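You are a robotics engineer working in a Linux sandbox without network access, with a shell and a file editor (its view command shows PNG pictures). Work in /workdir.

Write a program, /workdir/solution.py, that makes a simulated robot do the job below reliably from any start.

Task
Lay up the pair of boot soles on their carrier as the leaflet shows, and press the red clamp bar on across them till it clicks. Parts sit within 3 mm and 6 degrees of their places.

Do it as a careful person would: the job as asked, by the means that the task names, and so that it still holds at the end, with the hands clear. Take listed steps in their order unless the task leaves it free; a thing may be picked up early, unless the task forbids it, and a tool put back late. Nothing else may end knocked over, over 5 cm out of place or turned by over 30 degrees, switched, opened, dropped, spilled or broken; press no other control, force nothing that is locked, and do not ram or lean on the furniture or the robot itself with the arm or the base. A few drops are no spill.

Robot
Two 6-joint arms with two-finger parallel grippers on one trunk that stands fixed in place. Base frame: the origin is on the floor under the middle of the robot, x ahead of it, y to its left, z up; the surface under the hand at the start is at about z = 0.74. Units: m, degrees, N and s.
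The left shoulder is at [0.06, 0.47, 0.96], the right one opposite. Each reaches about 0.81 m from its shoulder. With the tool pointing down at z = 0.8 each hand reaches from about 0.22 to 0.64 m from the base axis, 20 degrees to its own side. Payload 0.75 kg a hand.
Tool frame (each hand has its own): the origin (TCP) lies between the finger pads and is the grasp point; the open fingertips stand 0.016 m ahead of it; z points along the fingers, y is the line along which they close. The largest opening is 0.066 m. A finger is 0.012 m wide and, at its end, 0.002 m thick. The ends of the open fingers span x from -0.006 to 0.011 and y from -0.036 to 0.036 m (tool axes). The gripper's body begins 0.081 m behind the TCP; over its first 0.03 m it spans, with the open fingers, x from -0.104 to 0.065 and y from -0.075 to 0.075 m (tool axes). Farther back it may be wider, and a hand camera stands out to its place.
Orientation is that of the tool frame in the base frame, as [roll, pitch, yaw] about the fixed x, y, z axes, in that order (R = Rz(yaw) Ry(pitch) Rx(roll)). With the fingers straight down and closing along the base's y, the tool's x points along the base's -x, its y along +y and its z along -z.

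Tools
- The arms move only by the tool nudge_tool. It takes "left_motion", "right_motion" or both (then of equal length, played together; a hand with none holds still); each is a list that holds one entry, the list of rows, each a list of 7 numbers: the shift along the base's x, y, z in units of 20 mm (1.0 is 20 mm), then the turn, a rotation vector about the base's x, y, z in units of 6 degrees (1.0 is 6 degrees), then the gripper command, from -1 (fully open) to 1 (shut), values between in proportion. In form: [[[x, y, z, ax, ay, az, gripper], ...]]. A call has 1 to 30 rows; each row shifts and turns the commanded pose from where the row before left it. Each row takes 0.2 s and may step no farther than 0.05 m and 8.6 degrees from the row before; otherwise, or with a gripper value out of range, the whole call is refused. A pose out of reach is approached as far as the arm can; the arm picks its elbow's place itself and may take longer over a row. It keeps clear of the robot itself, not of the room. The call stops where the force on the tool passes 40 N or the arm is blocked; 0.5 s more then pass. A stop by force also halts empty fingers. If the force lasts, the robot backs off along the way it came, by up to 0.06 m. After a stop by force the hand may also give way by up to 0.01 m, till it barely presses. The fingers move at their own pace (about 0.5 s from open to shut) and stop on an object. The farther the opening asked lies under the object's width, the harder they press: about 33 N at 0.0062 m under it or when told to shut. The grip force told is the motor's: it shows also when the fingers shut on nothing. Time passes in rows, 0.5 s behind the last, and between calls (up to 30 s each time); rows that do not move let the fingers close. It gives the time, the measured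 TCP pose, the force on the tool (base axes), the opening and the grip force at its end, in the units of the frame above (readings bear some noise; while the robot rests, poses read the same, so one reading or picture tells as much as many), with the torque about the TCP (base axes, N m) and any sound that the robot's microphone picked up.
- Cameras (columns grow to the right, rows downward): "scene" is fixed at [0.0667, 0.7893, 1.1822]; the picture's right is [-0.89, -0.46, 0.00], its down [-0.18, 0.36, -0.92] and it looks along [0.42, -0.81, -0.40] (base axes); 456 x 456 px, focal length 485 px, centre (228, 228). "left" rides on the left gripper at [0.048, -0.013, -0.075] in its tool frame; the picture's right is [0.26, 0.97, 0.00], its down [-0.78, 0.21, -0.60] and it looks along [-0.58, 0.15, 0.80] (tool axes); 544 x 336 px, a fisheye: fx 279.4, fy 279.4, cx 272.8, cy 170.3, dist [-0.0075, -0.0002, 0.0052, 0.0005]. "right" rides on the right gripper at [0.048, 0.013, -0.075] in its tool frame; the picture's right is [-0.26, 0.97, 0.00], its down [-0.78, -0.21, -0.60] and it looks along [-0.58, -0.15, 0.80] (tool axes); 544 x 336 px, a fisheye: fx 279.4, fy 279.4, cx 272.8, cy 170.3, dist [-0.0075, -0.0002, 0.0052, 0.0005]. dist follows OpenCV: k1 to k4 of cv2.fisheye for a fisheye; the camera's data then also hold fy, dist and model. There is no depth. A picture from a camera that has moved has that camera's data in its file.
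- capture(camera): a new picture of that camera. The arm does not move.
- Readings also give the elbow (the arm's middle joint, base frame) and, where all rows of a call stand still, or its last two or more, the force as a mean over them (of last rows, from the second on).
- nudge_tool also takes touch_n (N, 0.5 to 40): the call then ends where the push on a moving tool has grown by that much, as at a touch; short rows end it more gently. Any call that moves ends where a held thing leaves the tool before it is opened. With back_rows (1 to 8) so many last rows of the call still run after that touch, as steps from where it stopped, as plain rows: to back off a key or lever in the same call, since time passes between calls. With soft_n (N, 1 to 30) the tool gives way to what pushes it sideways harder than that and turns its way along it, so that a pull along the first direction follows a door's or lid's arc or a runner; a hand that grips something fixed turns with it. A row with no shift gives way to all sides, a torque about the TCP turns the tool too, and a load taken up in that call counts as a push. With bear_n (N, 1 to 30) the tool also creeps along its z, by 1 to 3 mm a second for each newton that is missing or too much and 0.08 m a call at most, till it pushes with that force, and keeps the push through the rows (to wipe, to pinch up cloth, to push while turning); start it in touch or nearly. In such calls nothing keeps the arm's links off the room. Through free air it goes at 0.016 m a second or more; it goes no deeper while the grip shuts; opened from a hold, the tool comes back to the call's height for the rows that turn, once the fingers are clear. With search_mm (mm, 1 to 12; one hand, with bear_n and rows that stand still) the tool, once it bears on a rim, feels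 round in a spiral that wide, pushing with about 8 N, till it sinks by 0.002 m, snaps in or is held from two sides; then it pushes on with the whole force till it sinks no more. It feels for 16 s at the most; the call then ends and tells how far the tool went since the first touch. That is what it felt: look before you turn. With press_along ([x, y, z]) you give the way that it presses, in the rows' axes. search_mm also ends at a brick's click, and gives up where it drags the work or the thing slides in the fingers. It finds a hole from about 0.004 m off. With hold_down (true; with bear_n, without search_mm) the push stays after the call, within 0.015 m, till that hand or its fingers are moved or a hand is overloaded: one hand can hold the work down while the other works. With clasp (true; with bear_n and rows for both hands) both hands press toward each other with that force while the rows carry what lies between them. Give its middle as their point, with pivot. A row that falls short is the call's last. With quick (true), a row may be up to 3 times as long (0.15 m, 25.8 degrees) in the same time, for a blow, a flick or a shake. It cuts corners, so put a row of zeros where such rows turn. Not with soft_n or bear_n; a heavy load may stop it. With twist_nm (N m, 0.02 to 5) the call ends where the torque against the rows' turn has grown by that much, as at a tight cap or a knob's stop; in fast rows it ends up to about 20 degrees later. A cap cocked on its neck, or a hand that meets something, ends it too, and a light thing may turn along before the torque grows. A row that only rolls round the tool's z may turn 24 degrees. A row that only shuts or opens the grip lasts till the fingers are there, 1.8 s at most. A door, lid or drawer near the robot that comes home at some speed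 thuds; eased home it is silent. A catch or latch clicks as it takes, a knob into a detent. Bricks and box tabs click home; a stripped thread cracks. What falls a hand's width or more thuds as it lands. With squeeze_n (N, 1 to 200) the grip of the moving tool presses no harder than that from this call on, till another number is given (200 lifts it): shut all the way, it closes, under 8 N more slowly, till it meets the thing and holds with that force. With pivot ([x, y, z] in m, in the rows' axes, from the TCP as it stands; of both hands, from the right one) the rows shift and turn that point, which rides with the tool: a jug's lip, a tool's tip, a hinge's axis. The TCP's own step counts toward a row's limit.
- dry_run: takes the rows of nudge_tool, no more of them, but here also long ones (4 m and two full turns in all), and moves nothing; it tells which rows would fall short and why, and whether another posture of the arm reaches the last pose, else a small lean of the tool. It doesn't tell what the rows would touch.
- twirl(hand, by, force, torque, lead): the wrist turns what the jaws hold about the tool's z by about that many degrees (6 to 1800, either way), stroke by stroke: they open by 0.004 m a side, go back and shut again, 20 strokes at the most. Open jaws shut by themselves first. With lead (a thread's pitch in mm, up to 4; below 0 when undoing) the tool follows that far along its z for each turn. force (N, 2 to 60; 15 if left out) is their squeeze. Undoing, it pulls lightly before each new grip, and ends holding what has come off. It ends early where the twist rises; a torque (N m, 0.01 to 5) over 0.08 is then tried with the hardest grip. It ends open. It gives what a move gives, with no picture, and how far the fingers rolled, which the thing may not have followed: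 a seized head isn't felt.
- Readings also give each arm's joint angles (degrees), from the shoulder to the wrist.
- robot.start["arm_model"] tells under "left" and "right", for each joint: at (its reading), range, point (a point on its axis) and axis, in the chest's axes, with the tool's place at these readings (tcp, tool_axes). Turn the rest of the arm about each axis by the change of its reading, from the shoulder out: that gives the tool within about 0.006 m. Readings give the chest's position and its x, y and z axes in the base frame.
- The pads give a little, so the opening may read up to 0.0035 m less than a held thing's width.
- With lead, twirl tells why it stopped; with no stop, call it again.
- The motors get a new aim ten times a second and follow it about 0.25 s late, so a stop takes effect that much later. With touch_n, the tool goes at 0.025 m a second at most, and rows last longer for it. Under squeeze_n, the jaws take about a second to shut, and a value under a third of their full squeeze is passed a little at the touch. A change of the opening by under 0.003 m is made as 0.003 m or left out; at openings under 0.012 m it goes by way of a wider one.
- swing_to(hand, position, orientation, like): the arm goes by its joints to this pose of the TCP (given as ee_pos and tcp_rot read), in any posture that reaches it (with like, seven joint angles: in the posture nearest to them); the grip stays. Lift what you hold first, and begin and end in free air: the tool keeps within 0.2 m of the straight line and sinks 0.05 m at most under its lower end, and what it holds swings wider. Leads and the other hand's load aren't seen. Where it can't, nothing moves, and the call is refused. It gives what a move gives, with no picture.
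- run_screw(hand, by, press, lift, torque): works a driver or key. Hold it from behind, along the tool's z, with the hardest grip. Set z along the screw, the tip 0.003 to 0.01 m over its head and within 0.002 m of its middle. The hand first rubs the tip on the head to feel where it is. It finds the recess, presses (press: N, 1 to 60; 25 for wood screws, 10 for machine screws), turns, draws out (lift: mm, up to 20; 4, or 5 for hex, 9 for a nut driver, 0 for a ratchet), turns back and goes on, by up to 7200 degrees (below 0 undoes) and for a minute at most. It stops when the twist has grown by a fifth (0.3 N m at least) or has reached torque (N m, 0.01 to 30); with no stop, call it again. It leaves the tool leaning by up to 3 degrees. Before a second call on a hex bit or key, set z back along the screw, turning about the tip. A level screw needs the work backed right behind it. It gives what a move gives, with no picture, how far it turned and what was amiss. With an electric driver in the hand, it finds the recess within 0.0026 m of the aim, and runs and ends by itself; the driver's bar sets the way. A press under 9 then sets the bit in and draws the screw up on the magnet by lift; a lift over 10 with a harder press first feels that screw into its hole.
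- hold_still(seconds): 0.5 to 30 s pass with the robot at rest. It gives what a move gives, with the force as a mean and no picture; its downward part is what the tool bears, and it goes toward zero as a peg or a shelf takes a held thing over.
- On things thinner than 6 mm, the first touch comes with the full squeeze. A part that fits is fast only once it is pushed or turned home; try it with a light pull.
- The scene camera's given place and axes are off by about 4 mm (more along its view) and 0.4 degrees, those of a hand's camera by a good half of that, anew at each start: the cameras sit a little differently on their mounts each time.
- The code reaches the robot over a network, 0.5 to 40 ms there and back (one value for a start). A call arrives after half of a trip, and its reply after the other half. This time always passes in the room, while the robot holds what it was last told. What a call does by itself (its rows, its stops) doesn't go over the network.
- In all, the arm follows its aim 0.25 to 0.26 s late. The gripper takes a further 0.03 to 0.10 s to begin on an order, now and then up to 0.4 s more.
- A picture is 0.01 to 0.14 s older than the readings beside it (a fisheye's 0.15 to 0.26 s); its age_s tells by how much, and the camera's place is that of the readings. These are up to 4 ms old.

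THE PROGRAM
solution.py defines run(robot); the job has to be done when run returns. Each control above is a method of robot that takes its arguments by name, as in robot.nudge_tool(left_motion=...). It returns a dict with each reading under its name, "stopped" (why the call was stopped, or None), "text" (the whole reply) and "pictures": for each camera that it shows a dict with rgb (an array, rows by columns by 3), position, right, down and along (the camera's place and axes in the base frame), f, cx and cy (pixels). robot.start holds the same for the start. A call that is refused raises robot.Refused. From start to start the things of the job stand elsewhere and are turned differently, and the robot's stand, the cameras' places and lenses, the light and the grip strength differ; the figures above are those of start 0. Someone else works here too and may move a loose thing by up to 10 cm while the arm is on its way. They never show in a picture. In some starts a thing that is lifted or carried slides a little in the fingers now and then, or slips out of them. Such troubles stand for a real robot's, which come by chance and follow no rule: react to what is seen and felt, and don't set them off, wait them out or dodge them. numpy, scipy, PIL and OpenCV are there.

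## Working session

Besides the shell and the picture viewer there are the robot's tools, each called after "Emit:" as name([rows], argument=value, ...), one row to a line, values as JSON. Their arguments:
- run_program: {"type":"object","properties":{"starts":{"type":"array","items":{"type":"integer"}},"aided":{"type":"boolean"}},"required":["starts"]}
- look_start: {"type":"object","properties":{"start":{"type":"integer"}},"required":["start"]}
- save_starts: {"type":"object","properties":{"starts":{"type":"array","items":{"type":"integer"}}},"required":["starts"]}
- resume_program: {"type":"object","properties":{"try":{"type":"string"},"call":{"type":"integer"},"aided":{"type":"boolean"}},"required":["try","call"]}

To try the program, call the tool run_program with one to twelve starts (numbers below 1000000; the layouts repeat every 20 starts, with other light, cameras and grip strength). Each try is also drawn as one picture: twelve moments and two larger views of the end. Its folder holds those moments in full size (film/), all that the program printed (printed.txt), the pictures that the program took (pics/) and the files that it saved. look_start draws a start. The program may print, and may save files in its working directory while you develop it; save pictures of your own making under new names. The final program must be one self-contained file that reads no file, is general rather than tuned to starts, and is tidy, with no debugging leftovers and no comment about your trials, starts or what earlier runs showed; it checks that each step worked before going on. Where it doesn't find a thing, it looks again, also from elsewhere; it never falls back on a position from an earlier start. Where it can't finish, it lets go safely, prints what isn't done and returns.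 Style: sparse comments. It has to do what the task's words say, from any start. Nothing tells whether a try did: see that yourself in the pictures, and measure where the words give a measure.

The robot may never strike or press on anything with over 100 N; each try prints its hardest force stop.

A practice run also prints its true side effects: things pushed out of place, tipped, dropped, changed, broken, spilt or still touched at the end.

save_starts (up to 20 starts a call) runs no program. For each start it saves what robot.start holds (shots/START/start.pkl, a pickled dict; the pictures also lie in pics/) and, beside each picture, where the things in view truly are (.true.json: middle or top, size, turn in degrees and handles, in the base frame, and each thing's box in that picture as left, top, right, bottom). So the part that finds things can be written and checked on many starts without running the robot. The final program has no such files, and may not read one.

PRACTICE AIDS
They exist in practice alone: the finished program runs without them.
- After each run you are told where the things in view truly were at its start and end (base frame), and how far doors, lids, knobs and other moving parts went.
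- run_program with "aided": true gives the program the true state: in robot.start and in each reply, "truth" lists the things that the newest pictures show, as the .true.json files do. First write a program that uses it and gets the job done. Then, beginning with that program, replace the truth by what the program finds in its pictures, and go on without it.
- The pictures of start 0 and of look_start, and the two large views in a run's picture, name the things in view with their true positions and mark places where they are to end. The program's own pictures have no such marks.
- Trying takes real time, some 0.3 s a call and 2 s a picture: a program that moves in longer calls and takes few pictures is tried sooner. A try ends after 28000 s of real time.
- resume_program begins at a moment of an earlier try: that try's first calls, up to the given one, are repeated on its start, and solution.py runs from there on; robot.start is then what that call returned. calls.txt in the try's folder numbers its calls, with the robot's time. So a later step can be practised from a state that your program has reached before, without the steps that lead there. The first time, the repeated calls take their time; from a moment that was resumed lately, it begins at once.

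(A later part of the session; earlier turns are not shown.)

```bash
cd /workdir; cat src/a_geom.py src/b_arm.py src/c_shapes.py
```

```text
"""Lay up a pair of boot soles on their carrier and press the clamp bar on. Lengths in mm, angles in degrees."""
import cv2
import numpy as np
from scipy.interpolate import CubicSpline
from scipy.ndimage import gaussian_filter1d
from scipy.spatial.transform import Rotation

# ---------------------------------------------------------------- geometry


def turn(axis, angle):
    a = np.radians(angle)
    i, j = (axis + 1) % 3, (axis + 2) % 3
    T = np.zeros(np.shape(a) + (4, 4))
    T[..., axis, axis] = T[..., 3, 3] = 1
    T[..., i, i] = T[..., j, j] = np.cos(a)
    T[..., j, i] = np.sin(a)
    T[..., i, j] = -np.sin(a)
    return T


def shift(x=0, y=0, z=0):
    T = np.zeros(np.broadcast(x, y, z).shape + (4, 4)) + np.eye(4)
    T[..., 0, 3], T[..., 1, 3], T[..., 2, 3] = x, y, z
    return T


def level(x, y, z, yaw):
    return shift(x, y, z) @ turn(2, yaw)


def pose(R, p):
    T = shift(*p)
    T[:3, :3] = R
    return T


def inv(T):
    return np.linalg.inv(T)


def apply(T, X):
    return np.asarray(X) @ np.swapaxes(T[..., :3, :3], -1, -2) + (T[..., None, :3, 3] if T.ndim > 2 else T[:3, 3])


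def twist(d):
    return pose(Rotation.from_rotvec(d[3:], degrees=True).as_matrix(), d[:3])


def gap_between(A, B):
    """Shift and rotation vector that take B to A, in the common frame."""
    return np.r_[A[:3, 3] - B[:3, 3], Rotation.from_matrix(A[:3, :3] @ B[:3, :3].T).as_rotvec(degrees=True)]


def heading(T):
    return np.degrees(np.arctan2(T[..., 1, 0], T[..., 0, 0]))


def tilt(T):
    return np.degrees(np.arccos(np.clip(T[..., 2, 2], -1, 1)))


def wrap(a, period=360):
    return (a + period / 2) % period - period / 2


def norm(v):
    return np.linalg.norm(v, axis=-1)


def unit(v):
    return v / (norm(v)[..., None] + 1e-12)


# ---------------------------------------------------------------- kinematics

SIDE = {'left': 1, 'right': -1}
UPPER, KINK, FORE, HAND = 305.85, 11.227, 300.0, 199.8
DOWN = turn(1, 180)


def shoulder(hand):
    return np.array([60, 470 * SIDE[hand], 960.0])


def links(hand, q):
    """Frames at the six joints, then the tool's."""
    q = np.moveaxis(np.asarray(q, float), -1, 0)
    F = [shift(*shoulder(hand)) @ turn(2, q[0])]
    F.append(F[-1] @ turn(1, q[1] + KINK))
    F.append(F[-1] @ shift(z=UPPER) @ turn(1, q[2] - KINK))
    F.append(F[-1] @ shift(z=FORE) @ turn(2, q[3]))
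    F.append(F[-1] @ turn(1, q[4]))
    F.append(F[-1] @ turn(2, q[5]))
    return F + [F[-1] @ shift(z=HAND)]


def fk(hand, q):
    return links(hand, q)[-1]


def ik(hand, T, straightest=1.0):
    """Joint angles, and by how much the wrist falls short with the elbow no straighter than given."""
    W = T[..., :3, 3] - HAND * T[..., :3, 2] - shoulder(hand)
    waist = np.degrees(np.arctan2(W[..., 1], W[..., 0]))
    longest = np.sqrt(UPPER ** 2 + FORE ** 2 + 2 * UPPER * FORE * np.cos(np.radians(straightest)))
    bend = np.arccos((np.minimum(norm(W), longest) ** 2 - UPPER ** 2 - FORE ** 2) / (2 * UPPER * FORE))
    upper = np.degrees(np.arctan2(norm(W[..., :2]), W[..., 2]) - np.arctan2(FORE * np.sin(bend), UPPER + FORE * np.cos(bend)))
    M = turn(1, -upper - np.degrees(bend)) @ turn(2, -waist) @ T
    wrist = np.degrees([np.arctan2(M[..., 1, 2], M[..., 0, 2]), np.arccos(np.clip(M[..., 2, 2], -1, 1)), np.arctan2(M[..., 2, 1], -M[..., 2, 0])])
    return np.stack([waist, upper - KINK, np.degrees(bend) + KINK, *wrist], -1), np.maximum(norm(W) - longest, 0)


def joint_axes(F):
    return np.array([f[:3, k] for f, k in zip(F, (2, 1, 1, 2, 1, 2))]), np.array([f[:3, 3] for f in F[:6]])


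def jacobian(hand, q, point=(0, 0, 0)):
    """Shift of a point of the tool and turn of the tool for one degree of each joint."""
    F = links(hand, q)
    axes, origins = joint_axes(F)
    return np.vstack([np.radians(np.cross(axes, apply(F[-1], point) - origins)).T, axes.T])


def gravity(hand, q):
    """Torque of the arm's own weight at each joint, N m."""
    F = links(hand, q)
    axes, origins = joint_axes(F)
    torque = np.zeros(6)
    for mass, link, centre in ((0.79, 1, (0, 0, 208)), (0.85, 2, (0, 0, 186)), (0.9, 5, (-12, 0, 75))):
        torque[:link + 1] += (np.cross(apply(F[link], centre) - origins, [0, 0, -9.81e-3 * mass]) * axes).sum(1)[:link + 1]
    return torque


# ---------------------------------------------------------------- one soft arm


class Trouble(Exception):
    pass


class Arm:
    """Drives one arm in read joint angles, allowing for the sag and the friction of its joints."""
    SAG = np.array([0, -0.1, 0.35, 0, 0.05, 0]), np.array([0, 0.165, 0, 1.2, 0.3, -2.0])
    BAND = np.array([0.12, 0.5, 0.28, 0.14, 0.17, 0.22]), np.array([0, 0.072, 0, 0, 0, 0])

    def __init__(self, robot, hand):
        self.robot, self.hand = robot, hand
        self.grip = -1.0
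        self.read(robot.start)
        self.aim, self.astray = self.q.copy(), True

    def read(self, reply):
        h = self.hand
        self.reply = reply
        self.opening = reply[h + '_finger_gap'] * 1000
        self.force = np.array(reply[h + '_force'])
        T = pose(Rotation.from_euler('xyz', reply[h + '_tcp_rot'], degrees=True).as_matrix(), np.array(reply[h + '_ee_pos']) * 1000)
        q = np.array(reply[h + '_joint angles'])[[0, 1, 3, 4, 5, 6]] * np.where([1, 0, 0, 1, 0, 1], -SIDE[h], 1)
        weight = np.r_[[1 / 0.08 ** 2] * 3, [1 / 0.04 ** 2] * 3]
        J = jacobian(h, q)
        self.q = q + np.linalg.solve(J.T * weight @ J + np.eye(6) / 0.04 ** 2, J.T * weight @ gap_between(T, fk(h, q)))

    def sync(self, q):
        """An absolute move, after which the commanded pose is known."""
        aim = q - self.spring(q)[0]
        T = fk(self.hand, aim)
        angles = Rotation.from_matrix(T[:3, :3]).as_euler('xyz', degrees=True)
        self.read(self.robot.swing_to(hand=self.hand, position=(T[:3, 3] / 1000).tolist(), orientation=angles.tolist()))
        self.aim, self.astray = aim, False

    def spring(self, q):
        torque = gravity(self.hand, q)
        return self.SAG[0] + self.SAG[1] * torque, self.BAND[0] + self.BAND[1] * abs(torque)

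    def send(self, aims, **options):
        rows = []
        for aim in aims:
            start, count = self.aim, 0
            while True:
                count += 1
                T = fk(self.hand, np.linspace(start, aim, count + 1))
                steps = np.array([gap_between(b, a) for a, b in zip(T, T[1:])])
                if norm(steps[:, :3]).max() < 48 and norm(steps[:, 3:]).max() < 8.4:
                    break
            rows += [[*(d / [20, 20, 20, 6, 6, 6]).tolist(), float(self.grip)] for d in steps]
            self.aim = np.array(aim)
        for k in range(0, len(rows), 30):
            self.nudge(rows[k:k + 30], **options)
            if self.reply['stopped']:
                self.astray = True
                raise Trouble(f"the {self.hand} arm stopped: {self.reply['stopped']}")

    def nudge(self, rows, **options):
        self.read(self.robot.nudge_tool(**{self.hand + '_motion': [rows]}, **options))

    def follow(self, path, relax=True):
        """Run through joint angles, one row each; then take the tension out so that the arm does not creep."""
        path = np.vstack([self.q, path])
        aims, way = [], np.zeros(6)
        for a, b in zip(path, path[1:]):
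            sag, band = self.spring(a)
            new = np.where(abs(b - a) > 0.02, np.sign(b - a), way)
            if not aims or new[1] != way[1]:
                aims.append(a - sag + 0.8 * band * new)
            way = new
            sag, band = self.spring(b)
            aims.append(b - sag + band * way)
        if relax:
            aims += [aims[-1]] * 2 + [path[-1] - sag]
        self.send(aims)

    def rest(self):
        self.send([self.q - self.spring(self.q)[0]])

        self.grip = float(np.clip(1 - opening / 33, -1, 1))

    def jaws(self, opening):
        self.set_grip(opening)
        self.send([self.aim] * 2)


# ---------------------------------------------------------------- shapes, each in its own frame with its underside at z = 0

TABLE, BOARD, SPACERS, PLATE, FLOOR, RIM, POST, PIN = 740.0, 749.0, 761.0, 750.5, 778.0, 782.0, 787.4, 798.3
SUNK = FLOOR - 6
SOLE = [(-149.8, 74.5), (-148.2, 61.8), (-142.6, 50.4), (-133.4, 41.4), (-120.9, 35.3), (-104.8, 32.1), (-83.3, 31.9), (-54.0, 34.5),
        (-30.7, 38.2), (-15.5, 38.6), (-1.6, 33.2), (16.4, 23.0), (35.7, 14.6), (55.1, 10.1), (76.4, 8.7), (96.7, 10.4), (113.7, 14.9),
        (127.6, 22.2), (138.3, 32.1), (145.6, 43.8), (148.8, 56.4), (147.6, 69.4), (142.2, 82.4), (133.1, 94.1), (120.3, 104.1),
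        (103.6, 112.1), (83.6, 117.8), (62.8, 120.7), (41.4, 119.7), (9.8, 114.9), (-18.0, 112.5), (-46.8, 113.2), (-80.6, 115.9),
        (-103.0, 116.0), (-119.5, 113.1), (-132.5, 107.1), (-142.0, 98.4), (-147.8, 87.4)]
HEEL_GROOVE = [(0, 33.67), (15.38, 33.81), (30.63, 31.9), (44.79, 26.1), (55.02, 14.85), (58.43, 0)]
TOE_GROOVE = [(0, 45.57), (15.28, 42.15), (29.88, 36.53), (42.66, 27.57), (51.91, 15.02), (55.82, 0)]
# x, y, z and yaw of each place in the left sole, in the carrier's frame; the right sole mirrors them
PLACES = {'heel cushion': (-104, 73.96, SUNK, 0), 'shank': (-22.06, 74.38, SUNK, -2.31), 'forefoot pad': (69.29, 64.26, SUNK, -7),
          'heel counter': (-83, 73.94, SUNK, 180), 'toe guard': (84.85, 62.44, SUNK, -6.49), 'insole': (0, 70, RIM, 0)}


def place(kind, side):
    if kind == 'clamp bar':
        return level(0, 0, POST, 90)
    x, y, z, yaw = PLACES[kind]
    return level(x, y * side, z, yaw * side)


def spline(points, count, closed=False, cut=0):
    P = np.vstack([points, points[:1]]) if closed else np.array(points, float)
    s = np.r_[0, np.cumsum(norm(np.diff(P, axis=0)))]
    P = CubicSpline(s, P, bc_type='periodic' if closed else 'not-a-knot')(np.linspace(0, s[-1], 600))
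    s = np.r_[0, np.cumsum(norm(np.diff(P, axis=0)))]
    at = np.linspace(cut, s[-1] - cut, count, endpoint=not closed)
    return np.stack([np.interp(at, s, c) for c in P.T], 1)


def horseshoe(half, count, cut=0):
    return spline(np.vstack([np.multiply(half, [1, -1]), half[-2::-1]]), count, cut=cut)


def circle(radius, count):
    a = np.linspace(0, 2 * np.pi, count, endpoint=False)
    return radius * np.c_[np.cos(a), np.sin(a)]


def trapezoid(length, rear, front, radius, count):
    V = np.array([(-length, -rear), (length, -front), (length, front), (-length, rear)]) / 2
    P = []
    for before, corner, after in zip(np.roll(V, 1, 0), V, np.roll(V, -1, 0)):
        u, v = unit(before - corner), unit(after - corner)
        half = np.arccos(u @ v) / 2
        a = np.arctan2(u[0], -u[1]) + np.linspace(0, np.pi - 2 * half, 12)
        P += list(corner + unit(u + v) * radius / np.sin(half) + radius * np.c_[np.cos(a), np.sin(a)])
    P = np.array(P + P[:1])
    s = np.r_[0, np.cumsum(norm(np.diff(P, axis=0)))]
    return np.stack([np.interp(np.linspace(0, s[-1], count, endpoint=False), s, c) for c in P.T], 1)


def tangents(P, closed=True):
    return unit(np.roll(P, -1, 0) - np.roll(P, 1, 0) if closed else np.gradient(P, axis=0, edge_order=2))


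def normals(P, closed=True):
    return tangents(P, closed)[:, ::-1] * [1, -1]


def lifted(P, z):
    return np.c_[P, np.broadcast_to(z, len(P))]


class Shape:
    """A plate, flat or bent: rings around its border, the way out of it there, and convex cells that fill it."""

    def __init__(self, rings, out, cells, inside, outside):
        self.rings, self.out, self.cells, self.inside, self.outside = rings, out, cells, inside, outside
        self.along = tangents(rings.mean(1))
        self.points = np.vstack([rings[::2, 0], rings[::2, -1]])
        self.centre = (self.points.min(0) + self.points.max(0)) / 2
        self.foot = self.points[self.points[:, 2] < 0.01]

    def edges(self, eye):
        side = unit(np.cross(self.along, self.rings.mean(1) - eye))
        side *= np.sign((side * self.out).sum(1))[:, None]
        outermost = np.einsum('nij,nj->ni', self.rings, side).argmax(1)
        return self.rings[np.arange(len(side)), outermost], self.along, side


def slab(outline, height, bevel, slices=1):
    n = normals(outline)
    rings = np.stack([lifted(outline - n * inset, z) for inset, z in ((bevel, 0), (0, bevel), (0, height - bevel), (bevel, height))], 1)
    cuts = np.linspace(outline[:, 0].min(), outline[:, 0].max(), slices + 1)
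    slack = norm(outline[1] - outline[0])
    cells = [rings[(outline[:, 0] > a - slack) & (outline[:, 0] < b + slack)].reshape(-1, 3) for a, b in zip(cuts, cuts[1:])]
    return Shape(rings, lifted(n, 0), cells, lifted(np.vstack([outline - n * 2.5, outline - n * 6]), height), lifted(outline + n * 6, height))


class Wall(Shape):
    def __init__(self, groove, offset, thickness, flare, cut, heights, bow):
        u = np.linspace(-1, 1, 49)
        curve = horseshoe(groove, len(u), cut)
        n = normals(curve, False)
        self.base = curve + n * (offset + thickness / 2 + bow[0] * u ** 2 + bow[1] * u ** 4)[:, None]
        self.normal, self.flare = n, flare
        self.height = CubicSpline(np.linspace(-1, 1, 9), np.r_[heights[::-1], heights[1:]])(u)

        def sheet(share, out=0):
            return lifted(self.base + n * (out + flare * self.height * share)[:, None], self.height * share)

        rise = np.linspace(0, 1, 9)[1:-1]
        faces = [np.vstack([sheet(0, d), [sheet(s, d)[-1] for s in rise], sheet(1, d)[::-1], [sheet(s, d)[0] for s in rise[::-1]]])
                 for d in (-thickness / 2, thickness / 2)]
        ends, up = lifted(tangents(curve, False), 0), np.tile([0, 0, 1], (len(u), 1))
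        out = np.vstack([-up, [ends[-1]] * len(rise), up, [-ends[0]] * len(rise)])
        corners = np.stack([sheet(s, d) for s in (0, 1) for d in (-thickness / 2, thickness / 2)], 1)
        cells = [corners[k:k + 3].reshape(-1, 3) for k in range(0, len(u) - 1, 2)]
        inside = np.vstack([sheet(s)[1:-1] for s in (0.15, 0.5, 0.85)])
        outside = np.vstack([sheet(0.15, 12), sheet(0.15, -12), sheet(0.85, 12), sheet(0.85, -12), sheet(1) + [0, 0, 10]])
        super().__init__(np.stack(faces, 1), out, cells, inside, outside)


def insole(side):
    sole = spline(SOLE, 200, True)
    outline = (sole - normals(sole) * 9 - [0, PLACES['insole'][1]]) * [1, side]
    return slab(outline[::side], 5, 0.3, 24)


SHAPES = {'heel cushion': slab(circle(19, 60), 10, 0.7), 'shank': slab(trapezoid(90, 18, 18, 6, 110), 10, 0.7),
          'forefoot pad': slab(trapezoid(52, 42, 60.2, 10.5, 96), 10, 0.7), 'clamp bar': slab(trapezoid(210, 24, 24, 1, 180), 14, 0.5),
          'heel counter': Wall(HEEL_GROOVE, 0.91, 2.33, 0.076, 2.35, [50.6, 48.6, 42.7, 34.6, 22.4], (-0.1, -0.34)),
          'toe guard': Wall(TOE_GROOVE, 0.9, 2.26, 0.049, 1.9, [33.5, 32.5, 29.6, 25.4, 17.8], (0, -0.25)),
          'left insole': insole(1), 'right insole': insole(-1)}


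class Carrier:
    """The edges of both soles; each is lighter on its inner side."""
    cells = ()

    def __init__(self):
        self.sole = spline(SOLE, 200, True)
        self.pockets = {'heel cushion': circle(19.5, 40), 'shank': trapezoid(91.13, 19.23, 19.23, 6.8, 70),
                        'forefoot pad': trapezoid(53.1, 43.1, 61.44, 11.05, 60)}
        curves = [(np.eye(4), lifted(self.sole, RIM), normals(self.sole), False)]
        curves += [(place(kind, 1), lifted(P, 6), -normals(P), False) for kind, P in self.pockets.items()]
        for kind, half in (('heel counter', HEEL_GROOVE), ('toe guard', TOE_GROOVE)):
            P = horseshoe(half, 50, 2)
            curves.append((place(kind, 1), lifted(P, 6), normals(P, False), True))
        both = lambda parts: np.vstack([np.vstack(parts) * [1, side, 1] for side in (1, -1)])
        self.points = both([apply(T, P) for T, P, _, _ in curves])
        self.out = both([lifted(n, 0) @ T[:3, :3].T for T, _, n, _ in curves])
        self.groove = np.tile(np.concatenate([[groove] * len(P) for _, P, _, groove in curves]), 2)
        self.centre = np.array([0, 0, FLOOR])
        self.inside = both([lifted(self.sole - normals(self.sole) * 14, RIM)])
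        self.outside = both([lifted(self.sole + normals(self.sole) * 7, RIM)])

    def edges(self, eye):
        sight = eye - self.points
        seen = ~self.groove | ((sight * self.out).sum(1) < 0.85 * sight[:, 2])
        return self.points[seen], np.cross([0, 0, 1], self.out[seen]), self.out[seen]


CARRIER = Carrier()
FINGERTIP = np.array([2.4, 0, 17.3])
# one finger in the tool's frame, y counted from its pad
WEDGE = np.array([(7.2, 0.2, 17.6), (7.8, 2, 17.6), (-2.5, 0.2, 17.6), (-3, 2, 17.6), (19.3, 27.4, -40), (21, 6.5, -47), (-29.8, 7.9, -60), (-24, 28, -60)])
BOSS = np.array([(x, y, z) for y in (6.3, 26.5) for x, z in [*(circle(9, 12) + [20.5, -51]), (22, -74), (-24, -74), (-24, -58)]])


def fingers(cell, opening):
    return [(cell + [0, opening / 2, 0]) * [1, side, 1] for side in (1, -1)]


class Fingers:
    """The straight edges of the open fingers."""
    cells = ()
    centre = FINGERTIP

    def __init__(self, opening):
        lines = [(WEDGE[a], WEDGE[b], np.linspace(lo, hi, n), out) for a, b, lo, hi, n, out in
                 ((1, 4, 0.04, 0.6, 24, (1, 0, 0)), (2, 6, 0.04, 0.75, 24, (0, -1, 0)), (0, 2, 0.25, 0.75, 6, (0, -1, 1)))]
        self.points = np.vstack(fingers(np.vstack([a + (b - a) * t[:, None] for a, b, t, _ in lines]), opening))
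        self.along = np.vstack(fingers(np.vstack([[unit(b - a)] * len(t) for a, b, t, _ in lines]), 0))
        self.out = np.vstack(fingers(np.vstack([[out] * len(t) for _, _, t, out in lines]), 0))

    def edges(self, eye):
        return self.points, self.along, self.out
```

```bash
cd /workdir; cat src/d_vision.py src/e_colour.py
```

```text
# ---------------------------------------------------------------- pictures


def mount(hand):
    s = SIDE[hand]
    return shift(47.7, -12.8 * s, -74.8) @ turn(2, -14.85 * s) @ turn(1, -36.64) @ turn(2, 90)


def ramp(value, zero, one):
    return np.clip((value - zero) / (one - zero), 0, 1)


def sample(image, uv):
    flat = np.clip(uv, -9, 9999).reshape(-1, 2).astype(np.float32)
    rows = np.resize(flat, (-(-len(flat) // 1024) or 1, 1024, 2))
    values = cv2.remap(image, rows, None, cv2.INTER_LINEAR, borderMode=cv2.BORDER_REPLICATE)
    return values.reshape(-1, *image.shape[2:])[:len(flat)].reshape(uv.shape[:-1] + image.shape[2:])


class View:
    """A hand camera's picture. Its pose, T, is the best estimate of the true one."""

    def __init__(self, picture, arm, white):
        self.hand, self.opening = arm.hand, arm.opening
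        self.rgb = picture['rgb'].astype(np.float32)
        self.focal, self.middle, self.dist = np.array([picture['f'], picture['fy']]), np.array([picture['cx'], picture['cy']]), picture['dist']
        axes = Rotation.from_matrix(np.array([picture['right'], picture['down'], picture['along']]).T).as_matrix()
        self.T = pose(axes, np.array(picture['position']) * 1000)
        self.q = arm.q + np.linalg.lstsq(jacobian(arm.hand, arm.q), gap_between(self.T @ inv(mount(arm.hand)), fk(arm.hand, arm.q)), rcond=None)[0]
        self.white, self.carrier = white, None
        self.frame = np.zeros(self.rgb.shape[:2], np.uint8)
        v, u = np.indices(self.frame.shape)
        self.frame[3:-3, 3:-3] = 1
        self.frame[np.hypot(u - self.middle[0], v - self.middle[1]) > 295] = 0
        self.free = self.frame
        self.likeness = {}

    def project(self, X, T=np.eye(4)):
        c = apply(inv(self.T) @ T, X)
        r = norm(c[..., :2]) + 1e-9
        a = np.minimum(np.arctan2(r, c[..., 2]), 1.6)
        return c[..., :2] * (a * np.polyval([*self.dist[::-1], 1], a * a) / r)[..., None] * self.focal + self.middle

    def paint(self, cells, T, grow=0, scale=1):
        mask = np.zeros(np.multiply(self.frame.shape, scale), np.uint8)
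        for cell in cells:
            uv = (self.project(cell, T) + 0.5) * scale - 0.5
            cv2.fillConvexPoly(mask, cv2.convexHull((uv * 16).astype(np.int32)), 1, 8, 4)
        return cv2.dilate(mask, cv2.getStructuringElement(cv2.MORPH_ELLIPSE, (2 * grow + 1,) * 2))

    def hide_fingers(self, tool):
        cells = [(c[:, None] + (c - c[:, None]) * np.array([0, 0.25, 0.5])[:, None, None, None]).reshape(-1, 3) for c in fingers(WEDGE, self.opening)]
        self.free = self.frame & ~self.paint(cells, tool, 3) & ~self.paint(fingers(BOSS, self.opening), tool, 5) & 1

    def without(self, parts):
        """The pixels that show neither the fingers nor any of these parts."""
        mask = self.free
        for part in parts:
            mask = mask & ~self.paint(part.shape.cells, part.pose, 4) & 1
        return mask

    def colour(self, name):
        """How much each pixel looks like a thing of that colour, 0 to 1."""
        if name not in self.likeness:
            self.likeness[name] = likeness(cv2.GaussianBlur(self.rgb, (0, 0), 0.7) / self.white.astype(np.float32), name).astype(np.float32)
        return self.likeness[name]


def outline(view, shape, T, free):
    """The visible edge points of a shape, their pixels, and the outward normals there."""
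    X, along, out = shape.edges(apply(inv(T), view.T[:3, 3]))
    uv = view.project(X, T)
    n = unit(view.project(X + along * 0.01, T) - uv)[:, ::-1] * [1, -1]
    spread = (n * (view.project(X + out * 0.01, T) - uv)).sum(1) * 100
    n *= np.sign(spread)[:, None]
    seen = (sample(free, uv) > 0) & (abs(spread) > 0.4)
    if shape.cells:
        seen &= sample(view.paint(shape.cells, T, scale=2), (uv + n * 1.5) * 2 + 0.5) == 0
    return X[seen], uv[seen], n[seen]


def find_edges(view, colour, uv, n, reach):
    """Offset along each normal to the likeliest edge, and whether there is one."""
    s = np.arange(-reach - 2.5, reach + 2.6, 0.5)
    line = uv[:, None] + n[:, None] * s[:, None]
    slope = gaussian_filter1d(sample(view.rgb, line), 1.2, axis=1, order=1) * 2
    if colour in ('light', 'dark'):
        strength = slope.mean(2) * (1 if colour == 'dark' else -1)
        worth = 1
    else:
        strength = norm(slope) / 1.7
        like = sample(view.colour(colour), line)
        worth = 0.15 + np.clip(np.roll(like, 4, 1) - np.roll(like, -4, 1), 0, 1)
    peak = (strength > np.roll(strength, 1, 1)) & (strength >= np.roll(strength, -1, 1)) & (strength > 2.5) & (abs(s) <= reach)
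    score = np.where(peak, worth * np.sqrt(abs(strength)) * np.exp(-1.5 * (s / reach) ** 2), 0)
    k = score.argmax(1).clip(1, len(s) - 2)
    a, b, c = (strength[np.arange(len(k)), k + d] for d in (-1, 0, 1))
    return s[k] + (0.25 * (a - c) / np.minimum(a - 2 * b + c, -1e-6)).clip(-0.5, 0.5), score.max(1) > 0


class Fit:
    """Pose of a shape refined on its edges in some views. A prior is a pose and its spread in the axes of a frame."""

    def __init__(self, views, shape, colour, T, spread, prior=None, frame=None, free=None, reaches=(6, 5, 4, 3, 2, 2)):
        prior = T if prior is None else prior
        frame = pose(np.eye(3), apply(prior, shape.centre)) if frame is None else frame
        free = free or [view.free for view in views]
        stiffness = np.diag(1 / np.square(spread))
        self.T = T
        for reach in reaches:
            away = gap_between(inv(frame) @ self.T @ inv(prior) @ frame, np.eye(4))
            H, b, misses = stiffness.copy(), -stiffness @ away, []
            for view, mask in zip(views, free):
                X, uv, n = outline(view, shape, self.T, mask)
                if len(X) < 3:
                    continue
                offset, found = find_edges(view, colour, uv, n, reach)
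                X = apply(inv(frame) @ self.T, X)
                G = np.stack([((view.project(X + d * 0.01, frame) - uv) * n).sum(1) * 100 for d in np.eye(3)], 1)
                J = np.hstack([G, np.radians(np.cross(X, G))])
                weight = found / (1 + (offset / (0.25 * reach)) ** 2) / (0.4 * reach) ** 2
                H += J.T * weight @ J
                b += J.T * weight @ offset
                misses += list(np.where(found, abs(offset), 9))
            self.T = frame @ twist(np.linalg.solve(H, b)) @ inv(frame) @ self.T
        self.count = len(misses)
        self.share = np.sum(np.exp(-0.5 * np.square(np.divide(misses, 0.8 if len(views) == 1 else 1.3)))) / (self.count + 5)
        self.covariance = inv(H)


def lock(views, shape, colour, T, span, spread, frame=None, free=None, tries=3):
    """Search the poses within a span of T for the shape's contrast, and refine the best of them."""
    frame = pose(np.eye(3), apply(T, shape.centre)) if frame is None else frame
    free = free or [view.free for view in views]
    steps = [np.linspace(-s, s, 2 * int(min(np.ceil(s / 2), 6)) + 1) for s in span]
    d = np.stack(np.meshgrid(*steps), -1).reshape(-1, 6)
    guesses = frame @ shift(*d.T[:3]) @ turn(0, d[:, 3]) @ turn(1, d[:, 4]) @ turn(2, d[:, 5]) @ inv(frame) @ T
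    score = np.zeros(len(d))
    for view, mask in zip(views, free):
        X, _, n = outline(view, shape, T, mask)
        pick = slice(None, None, len(X) // 120 + 1)
        like, uv = cv2.GaussianBlur(view.colour(colour), (0, 0), 1.5), view.project(X[pick], guesses)
        score += (np.tanh(3 * (sample(like, uv - 3 * n[pick]) - sample(like, uv + 3 * n[pick]))) * sample(mask, uv)).sum(1)
    score -= 1e-3 * norm(d)
    fits = []
    for _ in range(tries):
        best = score.argmax()
        fits.append(Fit(views, shape, colour, guesses[best], spread, T, frame, free))
        score[abs(d - d[best]).max(1) < 3.1] = -np.inf
        if fits[-1].share > 0.8 or np.isinf(score).all():
            break
    return max(fits, key=lambda fit: fit.share)


def search(views, free, shape, colour, z, box, yaws, count=2, cell=2.5):
    """Level poses at height z, anywhere in a box of the table, at which all views show the shape's colour and none around it."""
    x, y = np.meshgrid(np.arange(box[0], box[1], cell), np.arange(box[2], box[3], cell), indexing='ij')
    points = np.vstack([shape.inside, shape.outside])
    weights = np.r_[np.full(len(shape.inside), 1 / len(shape.inside)), np.full(len(shape.outside), -1 / len(shape.outside))]
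    floors = np.round((points[:, 2] - points[0, 2]) / 8) * 8 + points[0, 2]
    centre = shape.centre * [1, 1, 0]
    half = int(norm(points[:, :2] - centre[:2]).max() / cell) + 2
    scores = np.zeros((len(yaws),) + x.shape, np.float32)
    for floor in np.unique(floors):
        uvs = [view.project(np.stack([x, y, np.full_like(x, z + floor)], -1)) for view in views]
        like = np.array([sample(view.colour(colour), uv) for view, uv in zip(views, uvs)])
        seen = np.array([sample(mask, uv) for mask, uv in zip(free, uvs)]) > 0
        layer = np.where(seen.any(0), (np.where(seen, like, 9).min(0) + (like * seen).sum(0) / np.maximum(seen.sum(0), 1)) / 2, 0.2)
        for score, yaw in zip(scores, yaws):
            kernel = np.zeros((2 * half + 1,) * 2, np.float32)
            i, j, _ = (np.round(apply(turn(2, yaw), points[floors == floor] - centre) / cell).astype(int) + half).T
            np.add.at(kernel, (i, j), weights[floors == floor])
            score += cv2.filter2D(layer.astype(np.float32), -1, kernel)
    found = []
    for _ in range(count):
        k, i, j = np.unravel_index(scores.argmax(), scores.shape)
        found.append((scores[k, i, j], level(x[i, j], y[i, j], z, yaws[k]) @ shift(*-centre)))
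        scores[abs(wrap(np.array(yaws) - yaws[k])) < 35, max(i - 5, 0):i + 6, max(j - 5, 0):j + 6] = -9
    return found


# ---------------------------------------------------------------- where the arms and the carrier truly are


class Calibration:
    """Kalman filter over each arm's joint offsets, flex and camera mount, and the carrier's x, y and yaw."""
    SPREAD = [2, 2, 2, 3, 3, 3] + [0.08, 0.15, 0.5, 1.0] + [0.2, 0.2, 0.2, 0.3, 0.3, 0.3]

    def __init__(self):
        self.x = np.zeros(2 * len(self.SPREAD) + 3)
        self.P = np.diag(np.square(self.SPREAD * 2 + [0, 0, 0]))
        self.mounts, self.mounted = {hand: mount(hand) for hand in SIDE}, dict.fromkeys(SIDE, False)

    def block(self, hand):
        return np.arange(len(self.SPREAD)) + len(self.SPREAD) * (hand == 'right')

    def offsets(self, hand, q, x=None):
        own = (self.x if x is None else x)[self.block(hand)]
        return own[:6] + np.r_[0, own[6:10], 0] * (gravity(hand, q) - [0, 8, 4, 0, 0, 0])

    def tool(self, hand, q, x=None):
        return fk(hand, q + self.offsets(hand, q, x))

    def mount(self, hand, x=None):
        return shift(*FINGERTIP) @ twist((self.x if x is None else x)[self.block(hand)][10:]) @ shift(*-FINGERTIP) @ self.mounts[hand]

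    def camera(self, view, x=None):
        return self.tool(view.hand, view.q, x) @ self.mount(view.hand, x)

    def reading(self, hand, q):
        """What the joints read when they truly stand at q."""
        return q - self.offsets(hand, q - self.offsets(hand, q))

    def carrier(self, x=None):
        a, b, yaw = (self.x if x is None else x)[-3:]
        return level(a, b, 0, yaw)

    def loosen(self, mm, T=None):
        if T is not None:
            self.x[-3:] = T[0, 3], T[1, 3], heading(T)
        self.P[-3:, -3:] += np.diag([mm, mm, mm / 4]) ** 2

    def update(self, view, fit):
        """Take in a fit of the carrier in a view."""
        seen, middle = inv(view.T) @ fit.T, shift(*CARRIER.centre)
        miss = lambda x: gap_between(self.camera(view, x) @ seen @ middle, self.carrier(x) @ middle)
        noise = 4 * fit.covariance + np.diag([0.4] * 3 + [0.1] * 3) ** 2
        x = self.x.copy()
        for _ in range(2):
            r = miss(x)
            H = np.zeros((6, len(x)))
            for k in [*self.block(view.hand), -3, -2, -1]:
                H[:, k] = (r - miss(x + np.eye(len(x))[k] * 1e-3)) * 1e3
            K = self.P @ H.T @ inv(H @ self.P @ H.T + noise)
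            x = self.x + K @ (r + H @ (x - self.x))
        self.x, self.P = x, self.P - K @ H @ self.P
        self.P = (self.P + self.P.T) / 2
        view.T = self.camera(view)
        view.carrier = view.T @ seen


def likeness(rgb, name):
    r, g, b = np.moveaxis(np.log(rgb + 6), -1, 0)
    light, red, blue = np.exp((r + g + b) / 3), r - g, b - g
    return {'light': lambda: ramp(np.log(light), 3.4, 5.3),
            'dark': lambda: ramp(np.log(light), 5, 3),
            'blue': lambda: ramp(blue - red, 0.25, 0.6) * ramp(blue, 0.08, 0.22) * ramp(light, 60, 95),
            'yellow': lambda: ramp(blue, -0.28, -0.55) * ramp(red, 0.32, 0.2),
            'orange': lambda: ramp(red, 0.16, 0.32) * ramp(blue, -0.15, -0.35),
            'teal': lambda: ramp(red, -0.3, -0.6) * ramp(blue, 0.25, 0.12),
            'red': lambda: ramp(red, 0.3, 0.7) * ramp(blue, -0.3, -0.15),
            'white': lambda: ramp(np.hypot(red - 0.01, blue + 0.03), 0.17, 0.07) * ramp(light, 50, 75),
            'black': lambda: ramp(light, 85, 50)}[name]()
```

```bash
cd /workdir; cat src/f_plan.py
```

```text
# ---------------------------------------------------------------- room for the hand


def cloud(cells, spacing):
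    """Points along the edges and diagonals of convex cells."""
    P = []
    for cell in cells:
        a, b = (cell[k] for k in np.triu_indices(len(cell), 1))
        P.append((a + (b - a) * np.linspace(0, 1, 40)[:, None, None]).reshape(-1, 3))
    P = np.vstack(P)
    return P[np.unique(np.round(P / spacing), axis=0, return_index=True)[1]]


def box(x, y, z):
    return np.stack(np.meshgrid(x, y, z), -1).reshape(-1, 3).astype(float)


FINGER = np.vstack([WEDGE, cloud([WEDGE], 6), cloud([BOSS], 16)])
BODY = [box((-20, 20), (-75, 75), (-81, -111)), box((30, 66), (-35, 35), (-68, -111)), box((-104, -60), (-25, 25), (-93, -111))]
BODY = np.vstack(BODY + [cloud(BODY, 22)])


def hand_points(opening):
    return np.vstack(fingers(FINGER, opening) + [BODY])


class Relief:
    """Height of whatever stands at each spot, from polygons with their heights."""
    CELL, CORNER, SIZE = 2, np.array([-200, -900]), (900, 640)

    def __init__(self, patches, ground):
        self.maps = {0: np.full(self.SIZE, ground, np.float32)}
        for height, polygon in sorted(patches, key=lambda patch: patch[0]):
            cv2.fillPoly(self.maps[0], [((polygon[:, :2] - self.CORNER) / self.CELL * 16).astype(np.int32)], float(height), 8, 4)

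    def clearance(self, X, margin=0):
        """How far the lowest of some points lies over all that is within a margin of it."""
        if margin not in self.maps:
            self.maps[margin] = cv2.dilate(self.maps[0], cv2.getStructuringElement(cv2.MORPH_ELLIPSE, (margin // self.CELL * 2 + 1,) * 2))
        j, i = np.moveaxis(np.rint((X[..., :2] - self.CORNER) / self.CELL).astype(int), -1, 0)
        return (X[..., 2] - self.maps[margin][i.clip(0, self.SIZE[0] - 1), j.clip(0, self.SIZE[1] - 1)]).min(-1)


def patches(cells, T):
    placed = [apply(T, cell).astype(np.float32) for cell in cells]
    return [(P[:, 2].max(), cv2.convexHull(P[:, :2].copy())[:, 0]) for P in placed]


def fixtures(carrier):
    """The carrier, and room left for the leaflet and other things that lie behind and beside the boards."""
    inner = CARRIER.sole - normals(CARRIER.sole) * 3.5
    rim = np.vstack([CARRIER.sole, CARRIER.sole[:1], inner[:1], inner[::-1]])
    flat = [(z, P * [1, side]) for side in (1, -1) for z, P in ((FLOOR, CARRIER.sole), (RIM, rim))]
    flat += [(PLATE, trapezoid(330, 270, 270, 1, 200)), (POST + 1, circle(9.5, 16)), (PIN, circle(4.5, 12))]
    strip = lambda x, y0, y1: np.array([(x, y0), (900, y0), (900, y1), (x, y1)])
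    flat += [(760 + 1.3 * k, strip(235 + k, -300, 200)) for k in range(0, 180, 15)] + [(790, strip(235, -700, 700))]
    flat += [(815, strip(-300, 530 * side, 900 * side)) for side in (1, -1)]
    return [(z, apply(carrier, lifted(P, 0))) for z, P in flat]


def strain(hand, T):
    """How near a pose of the tool takes the joints to their limits; infinite where it is out of reach."""
    _, upper, elbow, forearm, pitch, roll = np.moveaxis(ik(hand, T)[0], -1, 0)
    near = np.array([ramp(upper, 55, 67), ramp(elbow - KINK, 40, 10), ramp(abs(forearm), 80, 150),
                     ramp(pitch, 30, 10), ramp(pitch, 105, 120), ramp(abs(roll), 148, 168)])
    return np.where((near >= 1).any(0), np.inf, (near ** 2).sum(0))


def awkwardness(hand, tools, opening, relief):
    """Cost of working at each of some poses of the tool."""
    cost = strain(hand, tools) + strain(hand, shift(z=45) @ tools)
    able = np.isfinite(cost)
    X = apply(tools[able], hand_points(opening))
    tight, loose = relief.clearance(X, 2), relief.clearance(X, 6)
    cost[able] += np.where(tight < -1.5, np.inf, ramp(loose, 0, -6) + 2 * ramp(relief.clearance(X[:, -len(BODY):], 6), 15, 0))
    return cost


# ---------------------------------------------------------------- the parts and how to hold them

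#        colour, width between the fingers, depth of its seat, turns that leave it alike
KINDS = {'heel cushion': ('blue', 38, 6, range(0, 360, 15)), 'shank': ('yellow', 18, 6, (0, 180)), 'forefoot pad': ('orange', 55, 6, (0,)),
         'heel counter': ('white', 3, 6, (0,)), 'toe guard': ('black', 3, 6, (0,)), 'insole': ('teal', 57, 0, (0,)),
         'clamp bar': ('red', 24, PIN - POST, (0, 180))}
# where the left insole's waist can lie, with the insole across both soles between the post and the walls
CROSSINGS = [(-47, -10, 89), (-46, 0, 89), (-45, 10, 89), (-45, 20, 89), (-45, 40, 87), (-46, 60, 87), (45, 0, -91), (47, -20, -89)]


def pinches(kind, side, shape):
    """Frames whose y is a line to close along and whose origin is for the lowest corner of the fingers, with their costs."""
    if isinstance(shape, Wall):
        found = []
        for k in range(6, 43, 3):
            n, z = np.r_[shape.normal[k], 0], max(shape.height[k] - 15, 12)
            up, along = unit(n * shape.flare + [0, 0, 1]), np.cross([0, 0, 1], n)
            found.append((pose(np.c_[along, np.cross(up, along), up], np.r_[shape.base[k], z] + n * shape.flare * z), ((k - 24) / 24) ** 2))
        return found
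    return {'heel cushion': [(level(0, 0, 5.2, yaw), 0) for yaw in range(0, 180, 15)],
            'shank': [(level(x, 0, 5.2, 0), (x / 25) ** 2) for x in (-20, -10, 0, 10, 20)],
            'forefoot pad': [(level(0, 0, 5.2, 90), 0)] + [
                (level(15.5 - 17.6 * np.tan(np.radians(abs(yaw))), 0, 5.2, yaw), (yaw / 18) ** 2) for yaw in (-24, -17, -10, 10, 17, 24)],
            'insole': [(level(-22, 5.6 * side, 0, 0), 0), (level(-34, 5.1 * side, 0, 3 * side), 0.3)],
            'clamp bar': [(level(x, 0, 4, 0), (x / 45) ** 2) for x in range(-60, 61, 20)]}[kind]


class Part:
    def __init__(self, kind, side):
        self.kind, self.side = kind, side
        self.name = {1: 'left ', -1: 'right ', 0: ''}[side] + kind
        self.shape = SHAPES.get(self.name) or SHAPES[kind]
        self.colour, self.width, self.depth, self.turns = KINDS[kind]
        self.opening = min(self.width + 15, 66)
        self.place = place(kind, side)
        self.pose, self.seated = None, False
        self.grasps, self.costs = self.ways_to_hold()

    def ways_to_hold(self):
        """Poses of the tool in the part's frame. Those cost least that give the hand's camera a full view from above."""
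        frames, costs = map(np.array, zip(*pinches(self.kind, self.side, self.shape)))
        k, flip, lean = (a.ravel() for a in np.meshgrid(range(len(frames)), (0, 180), np.arange(-50, 46, 5)))
        tips = shift(-0.1 * lean, 0, 5 * abs(np.sin(np.radians(lean))))
        tools = frames[k] @ turn(2, flip) @ tips @ turn(1, lean) @ DOWN @ shift(*-FINGERTIP)
        X = apply(inv(tools), self.shape.points) - [47.7, 0, -74.8]
        ahead = np.degrees(np.arctan2(-X[..., 0], X[..., 2]))
        shown = ((ahead < 68) & ((ahead > 27) | (ahead > 5) & (abs(X[..., 1]) < self.width / 2 + 2))).mean(1)
        cost = costs[k] + ((lean - 20) / 40) ** 2 + (lean / 45) ** 2 + 2 * (1 - shown) ** 2
        free = Relief(patches(self.shape.cells, np.eye(4)), -99).clearance(apply(tools, hand_points(self.opening)), 2) > 0
        return tools[free], cost[free]

    def places(self, carrier):
        return carrier @ self.place @ turn(2, np.array(self.turns))


def stations(part, carrier, relief):
    """Free spots where a part can be put down to be taken anew: on a board, or, for an insole, across the soles."""
    T = np.array([level(x, y * side, 0, yaw) for side in (1, -1) for x, y in ((-70, 195), (0, 195), (-60, 235), (0, 235), (60, 235), (-60, 285), (0, 285))
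                  for yaw in range(0, 360, 30)]) @ shift(*-part.shape.centre[:2])
    top = lambda T, margin: -relief.clearance(apply(carrier @ T, lifted(np.vstack([part.shape.points, part.shape.inside])[:, :2], 0)), margin)
    T = shift(z=BOARD) @ T[(top(T, 8) < BOARD + 2) & (abs(apply(T, part.shape.foot)[..., 1]).min(1) > 160)]
    if part.kind == 'insole':
        x, y, yaw = np.transpose(CROSSINGS)
        across = level(x, y * part.side, 0, yaw * part.side) @ shift(22, -5.6 * part.side)
        T = np.vstack([T, shift(z=top(across, 0)) @ across])
    return carrier @ T[T[:, 2, 3] < POST]


def plan(part, carrier, relief, held=None):
    """The cheapest hand and grasp, and where to take the part with them: to its place, or to a station on the way there."""
    def costs(poses, hands=SIDE, grasps=part.grasps, own=part.costs / 2):
        tools = (poses[:, None] @ grasps).reshape(-1, 4, 4)
        return np.stack([awkwardness(hand, tools, part.opening, relief).reshape(len(poses), len(grasps)) + own for hand in hands], 1)

    goals = part.places(carrier)
    lands = shift(z=min(part.depth, 1.5) + 3.5 * bool(held)) @ goals
    first = ([held[0]], held[1][None], 0) if held else (list(SIDE), part.grasps, part.costs / 2)
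    start = 0 if held else costs(part.pose[None])
    total = start + costs(lands, *first)
    if total.min() > 4.5 + 2 * bool(held):
        halts = stations(part, carrier, relief)
        at_halts = costs(halts)
        onward = (at_halts + costs(lands).min(0)).min((1, 2), initial=np.inf) + 3
        onward = np.minimum(onward, (at_halts + (at_halts + onward[:, None, None]).min(0, initial=np.inf)).min((1, 2), initial=np.inf) + 3)
        total = np.vstack([total, start + (costs(shift(z=3.5) @ halts, *first) if held else at_halts) + onward[:, None, None]])
        goals = np.vstack([goals, halts])
    goal, hand, grasp = np.unravel_index(total.argmin(), total.shape)
    return total.min(), first[0][hand], first[1][grasp], goals[goal], goal < len(lands)
```

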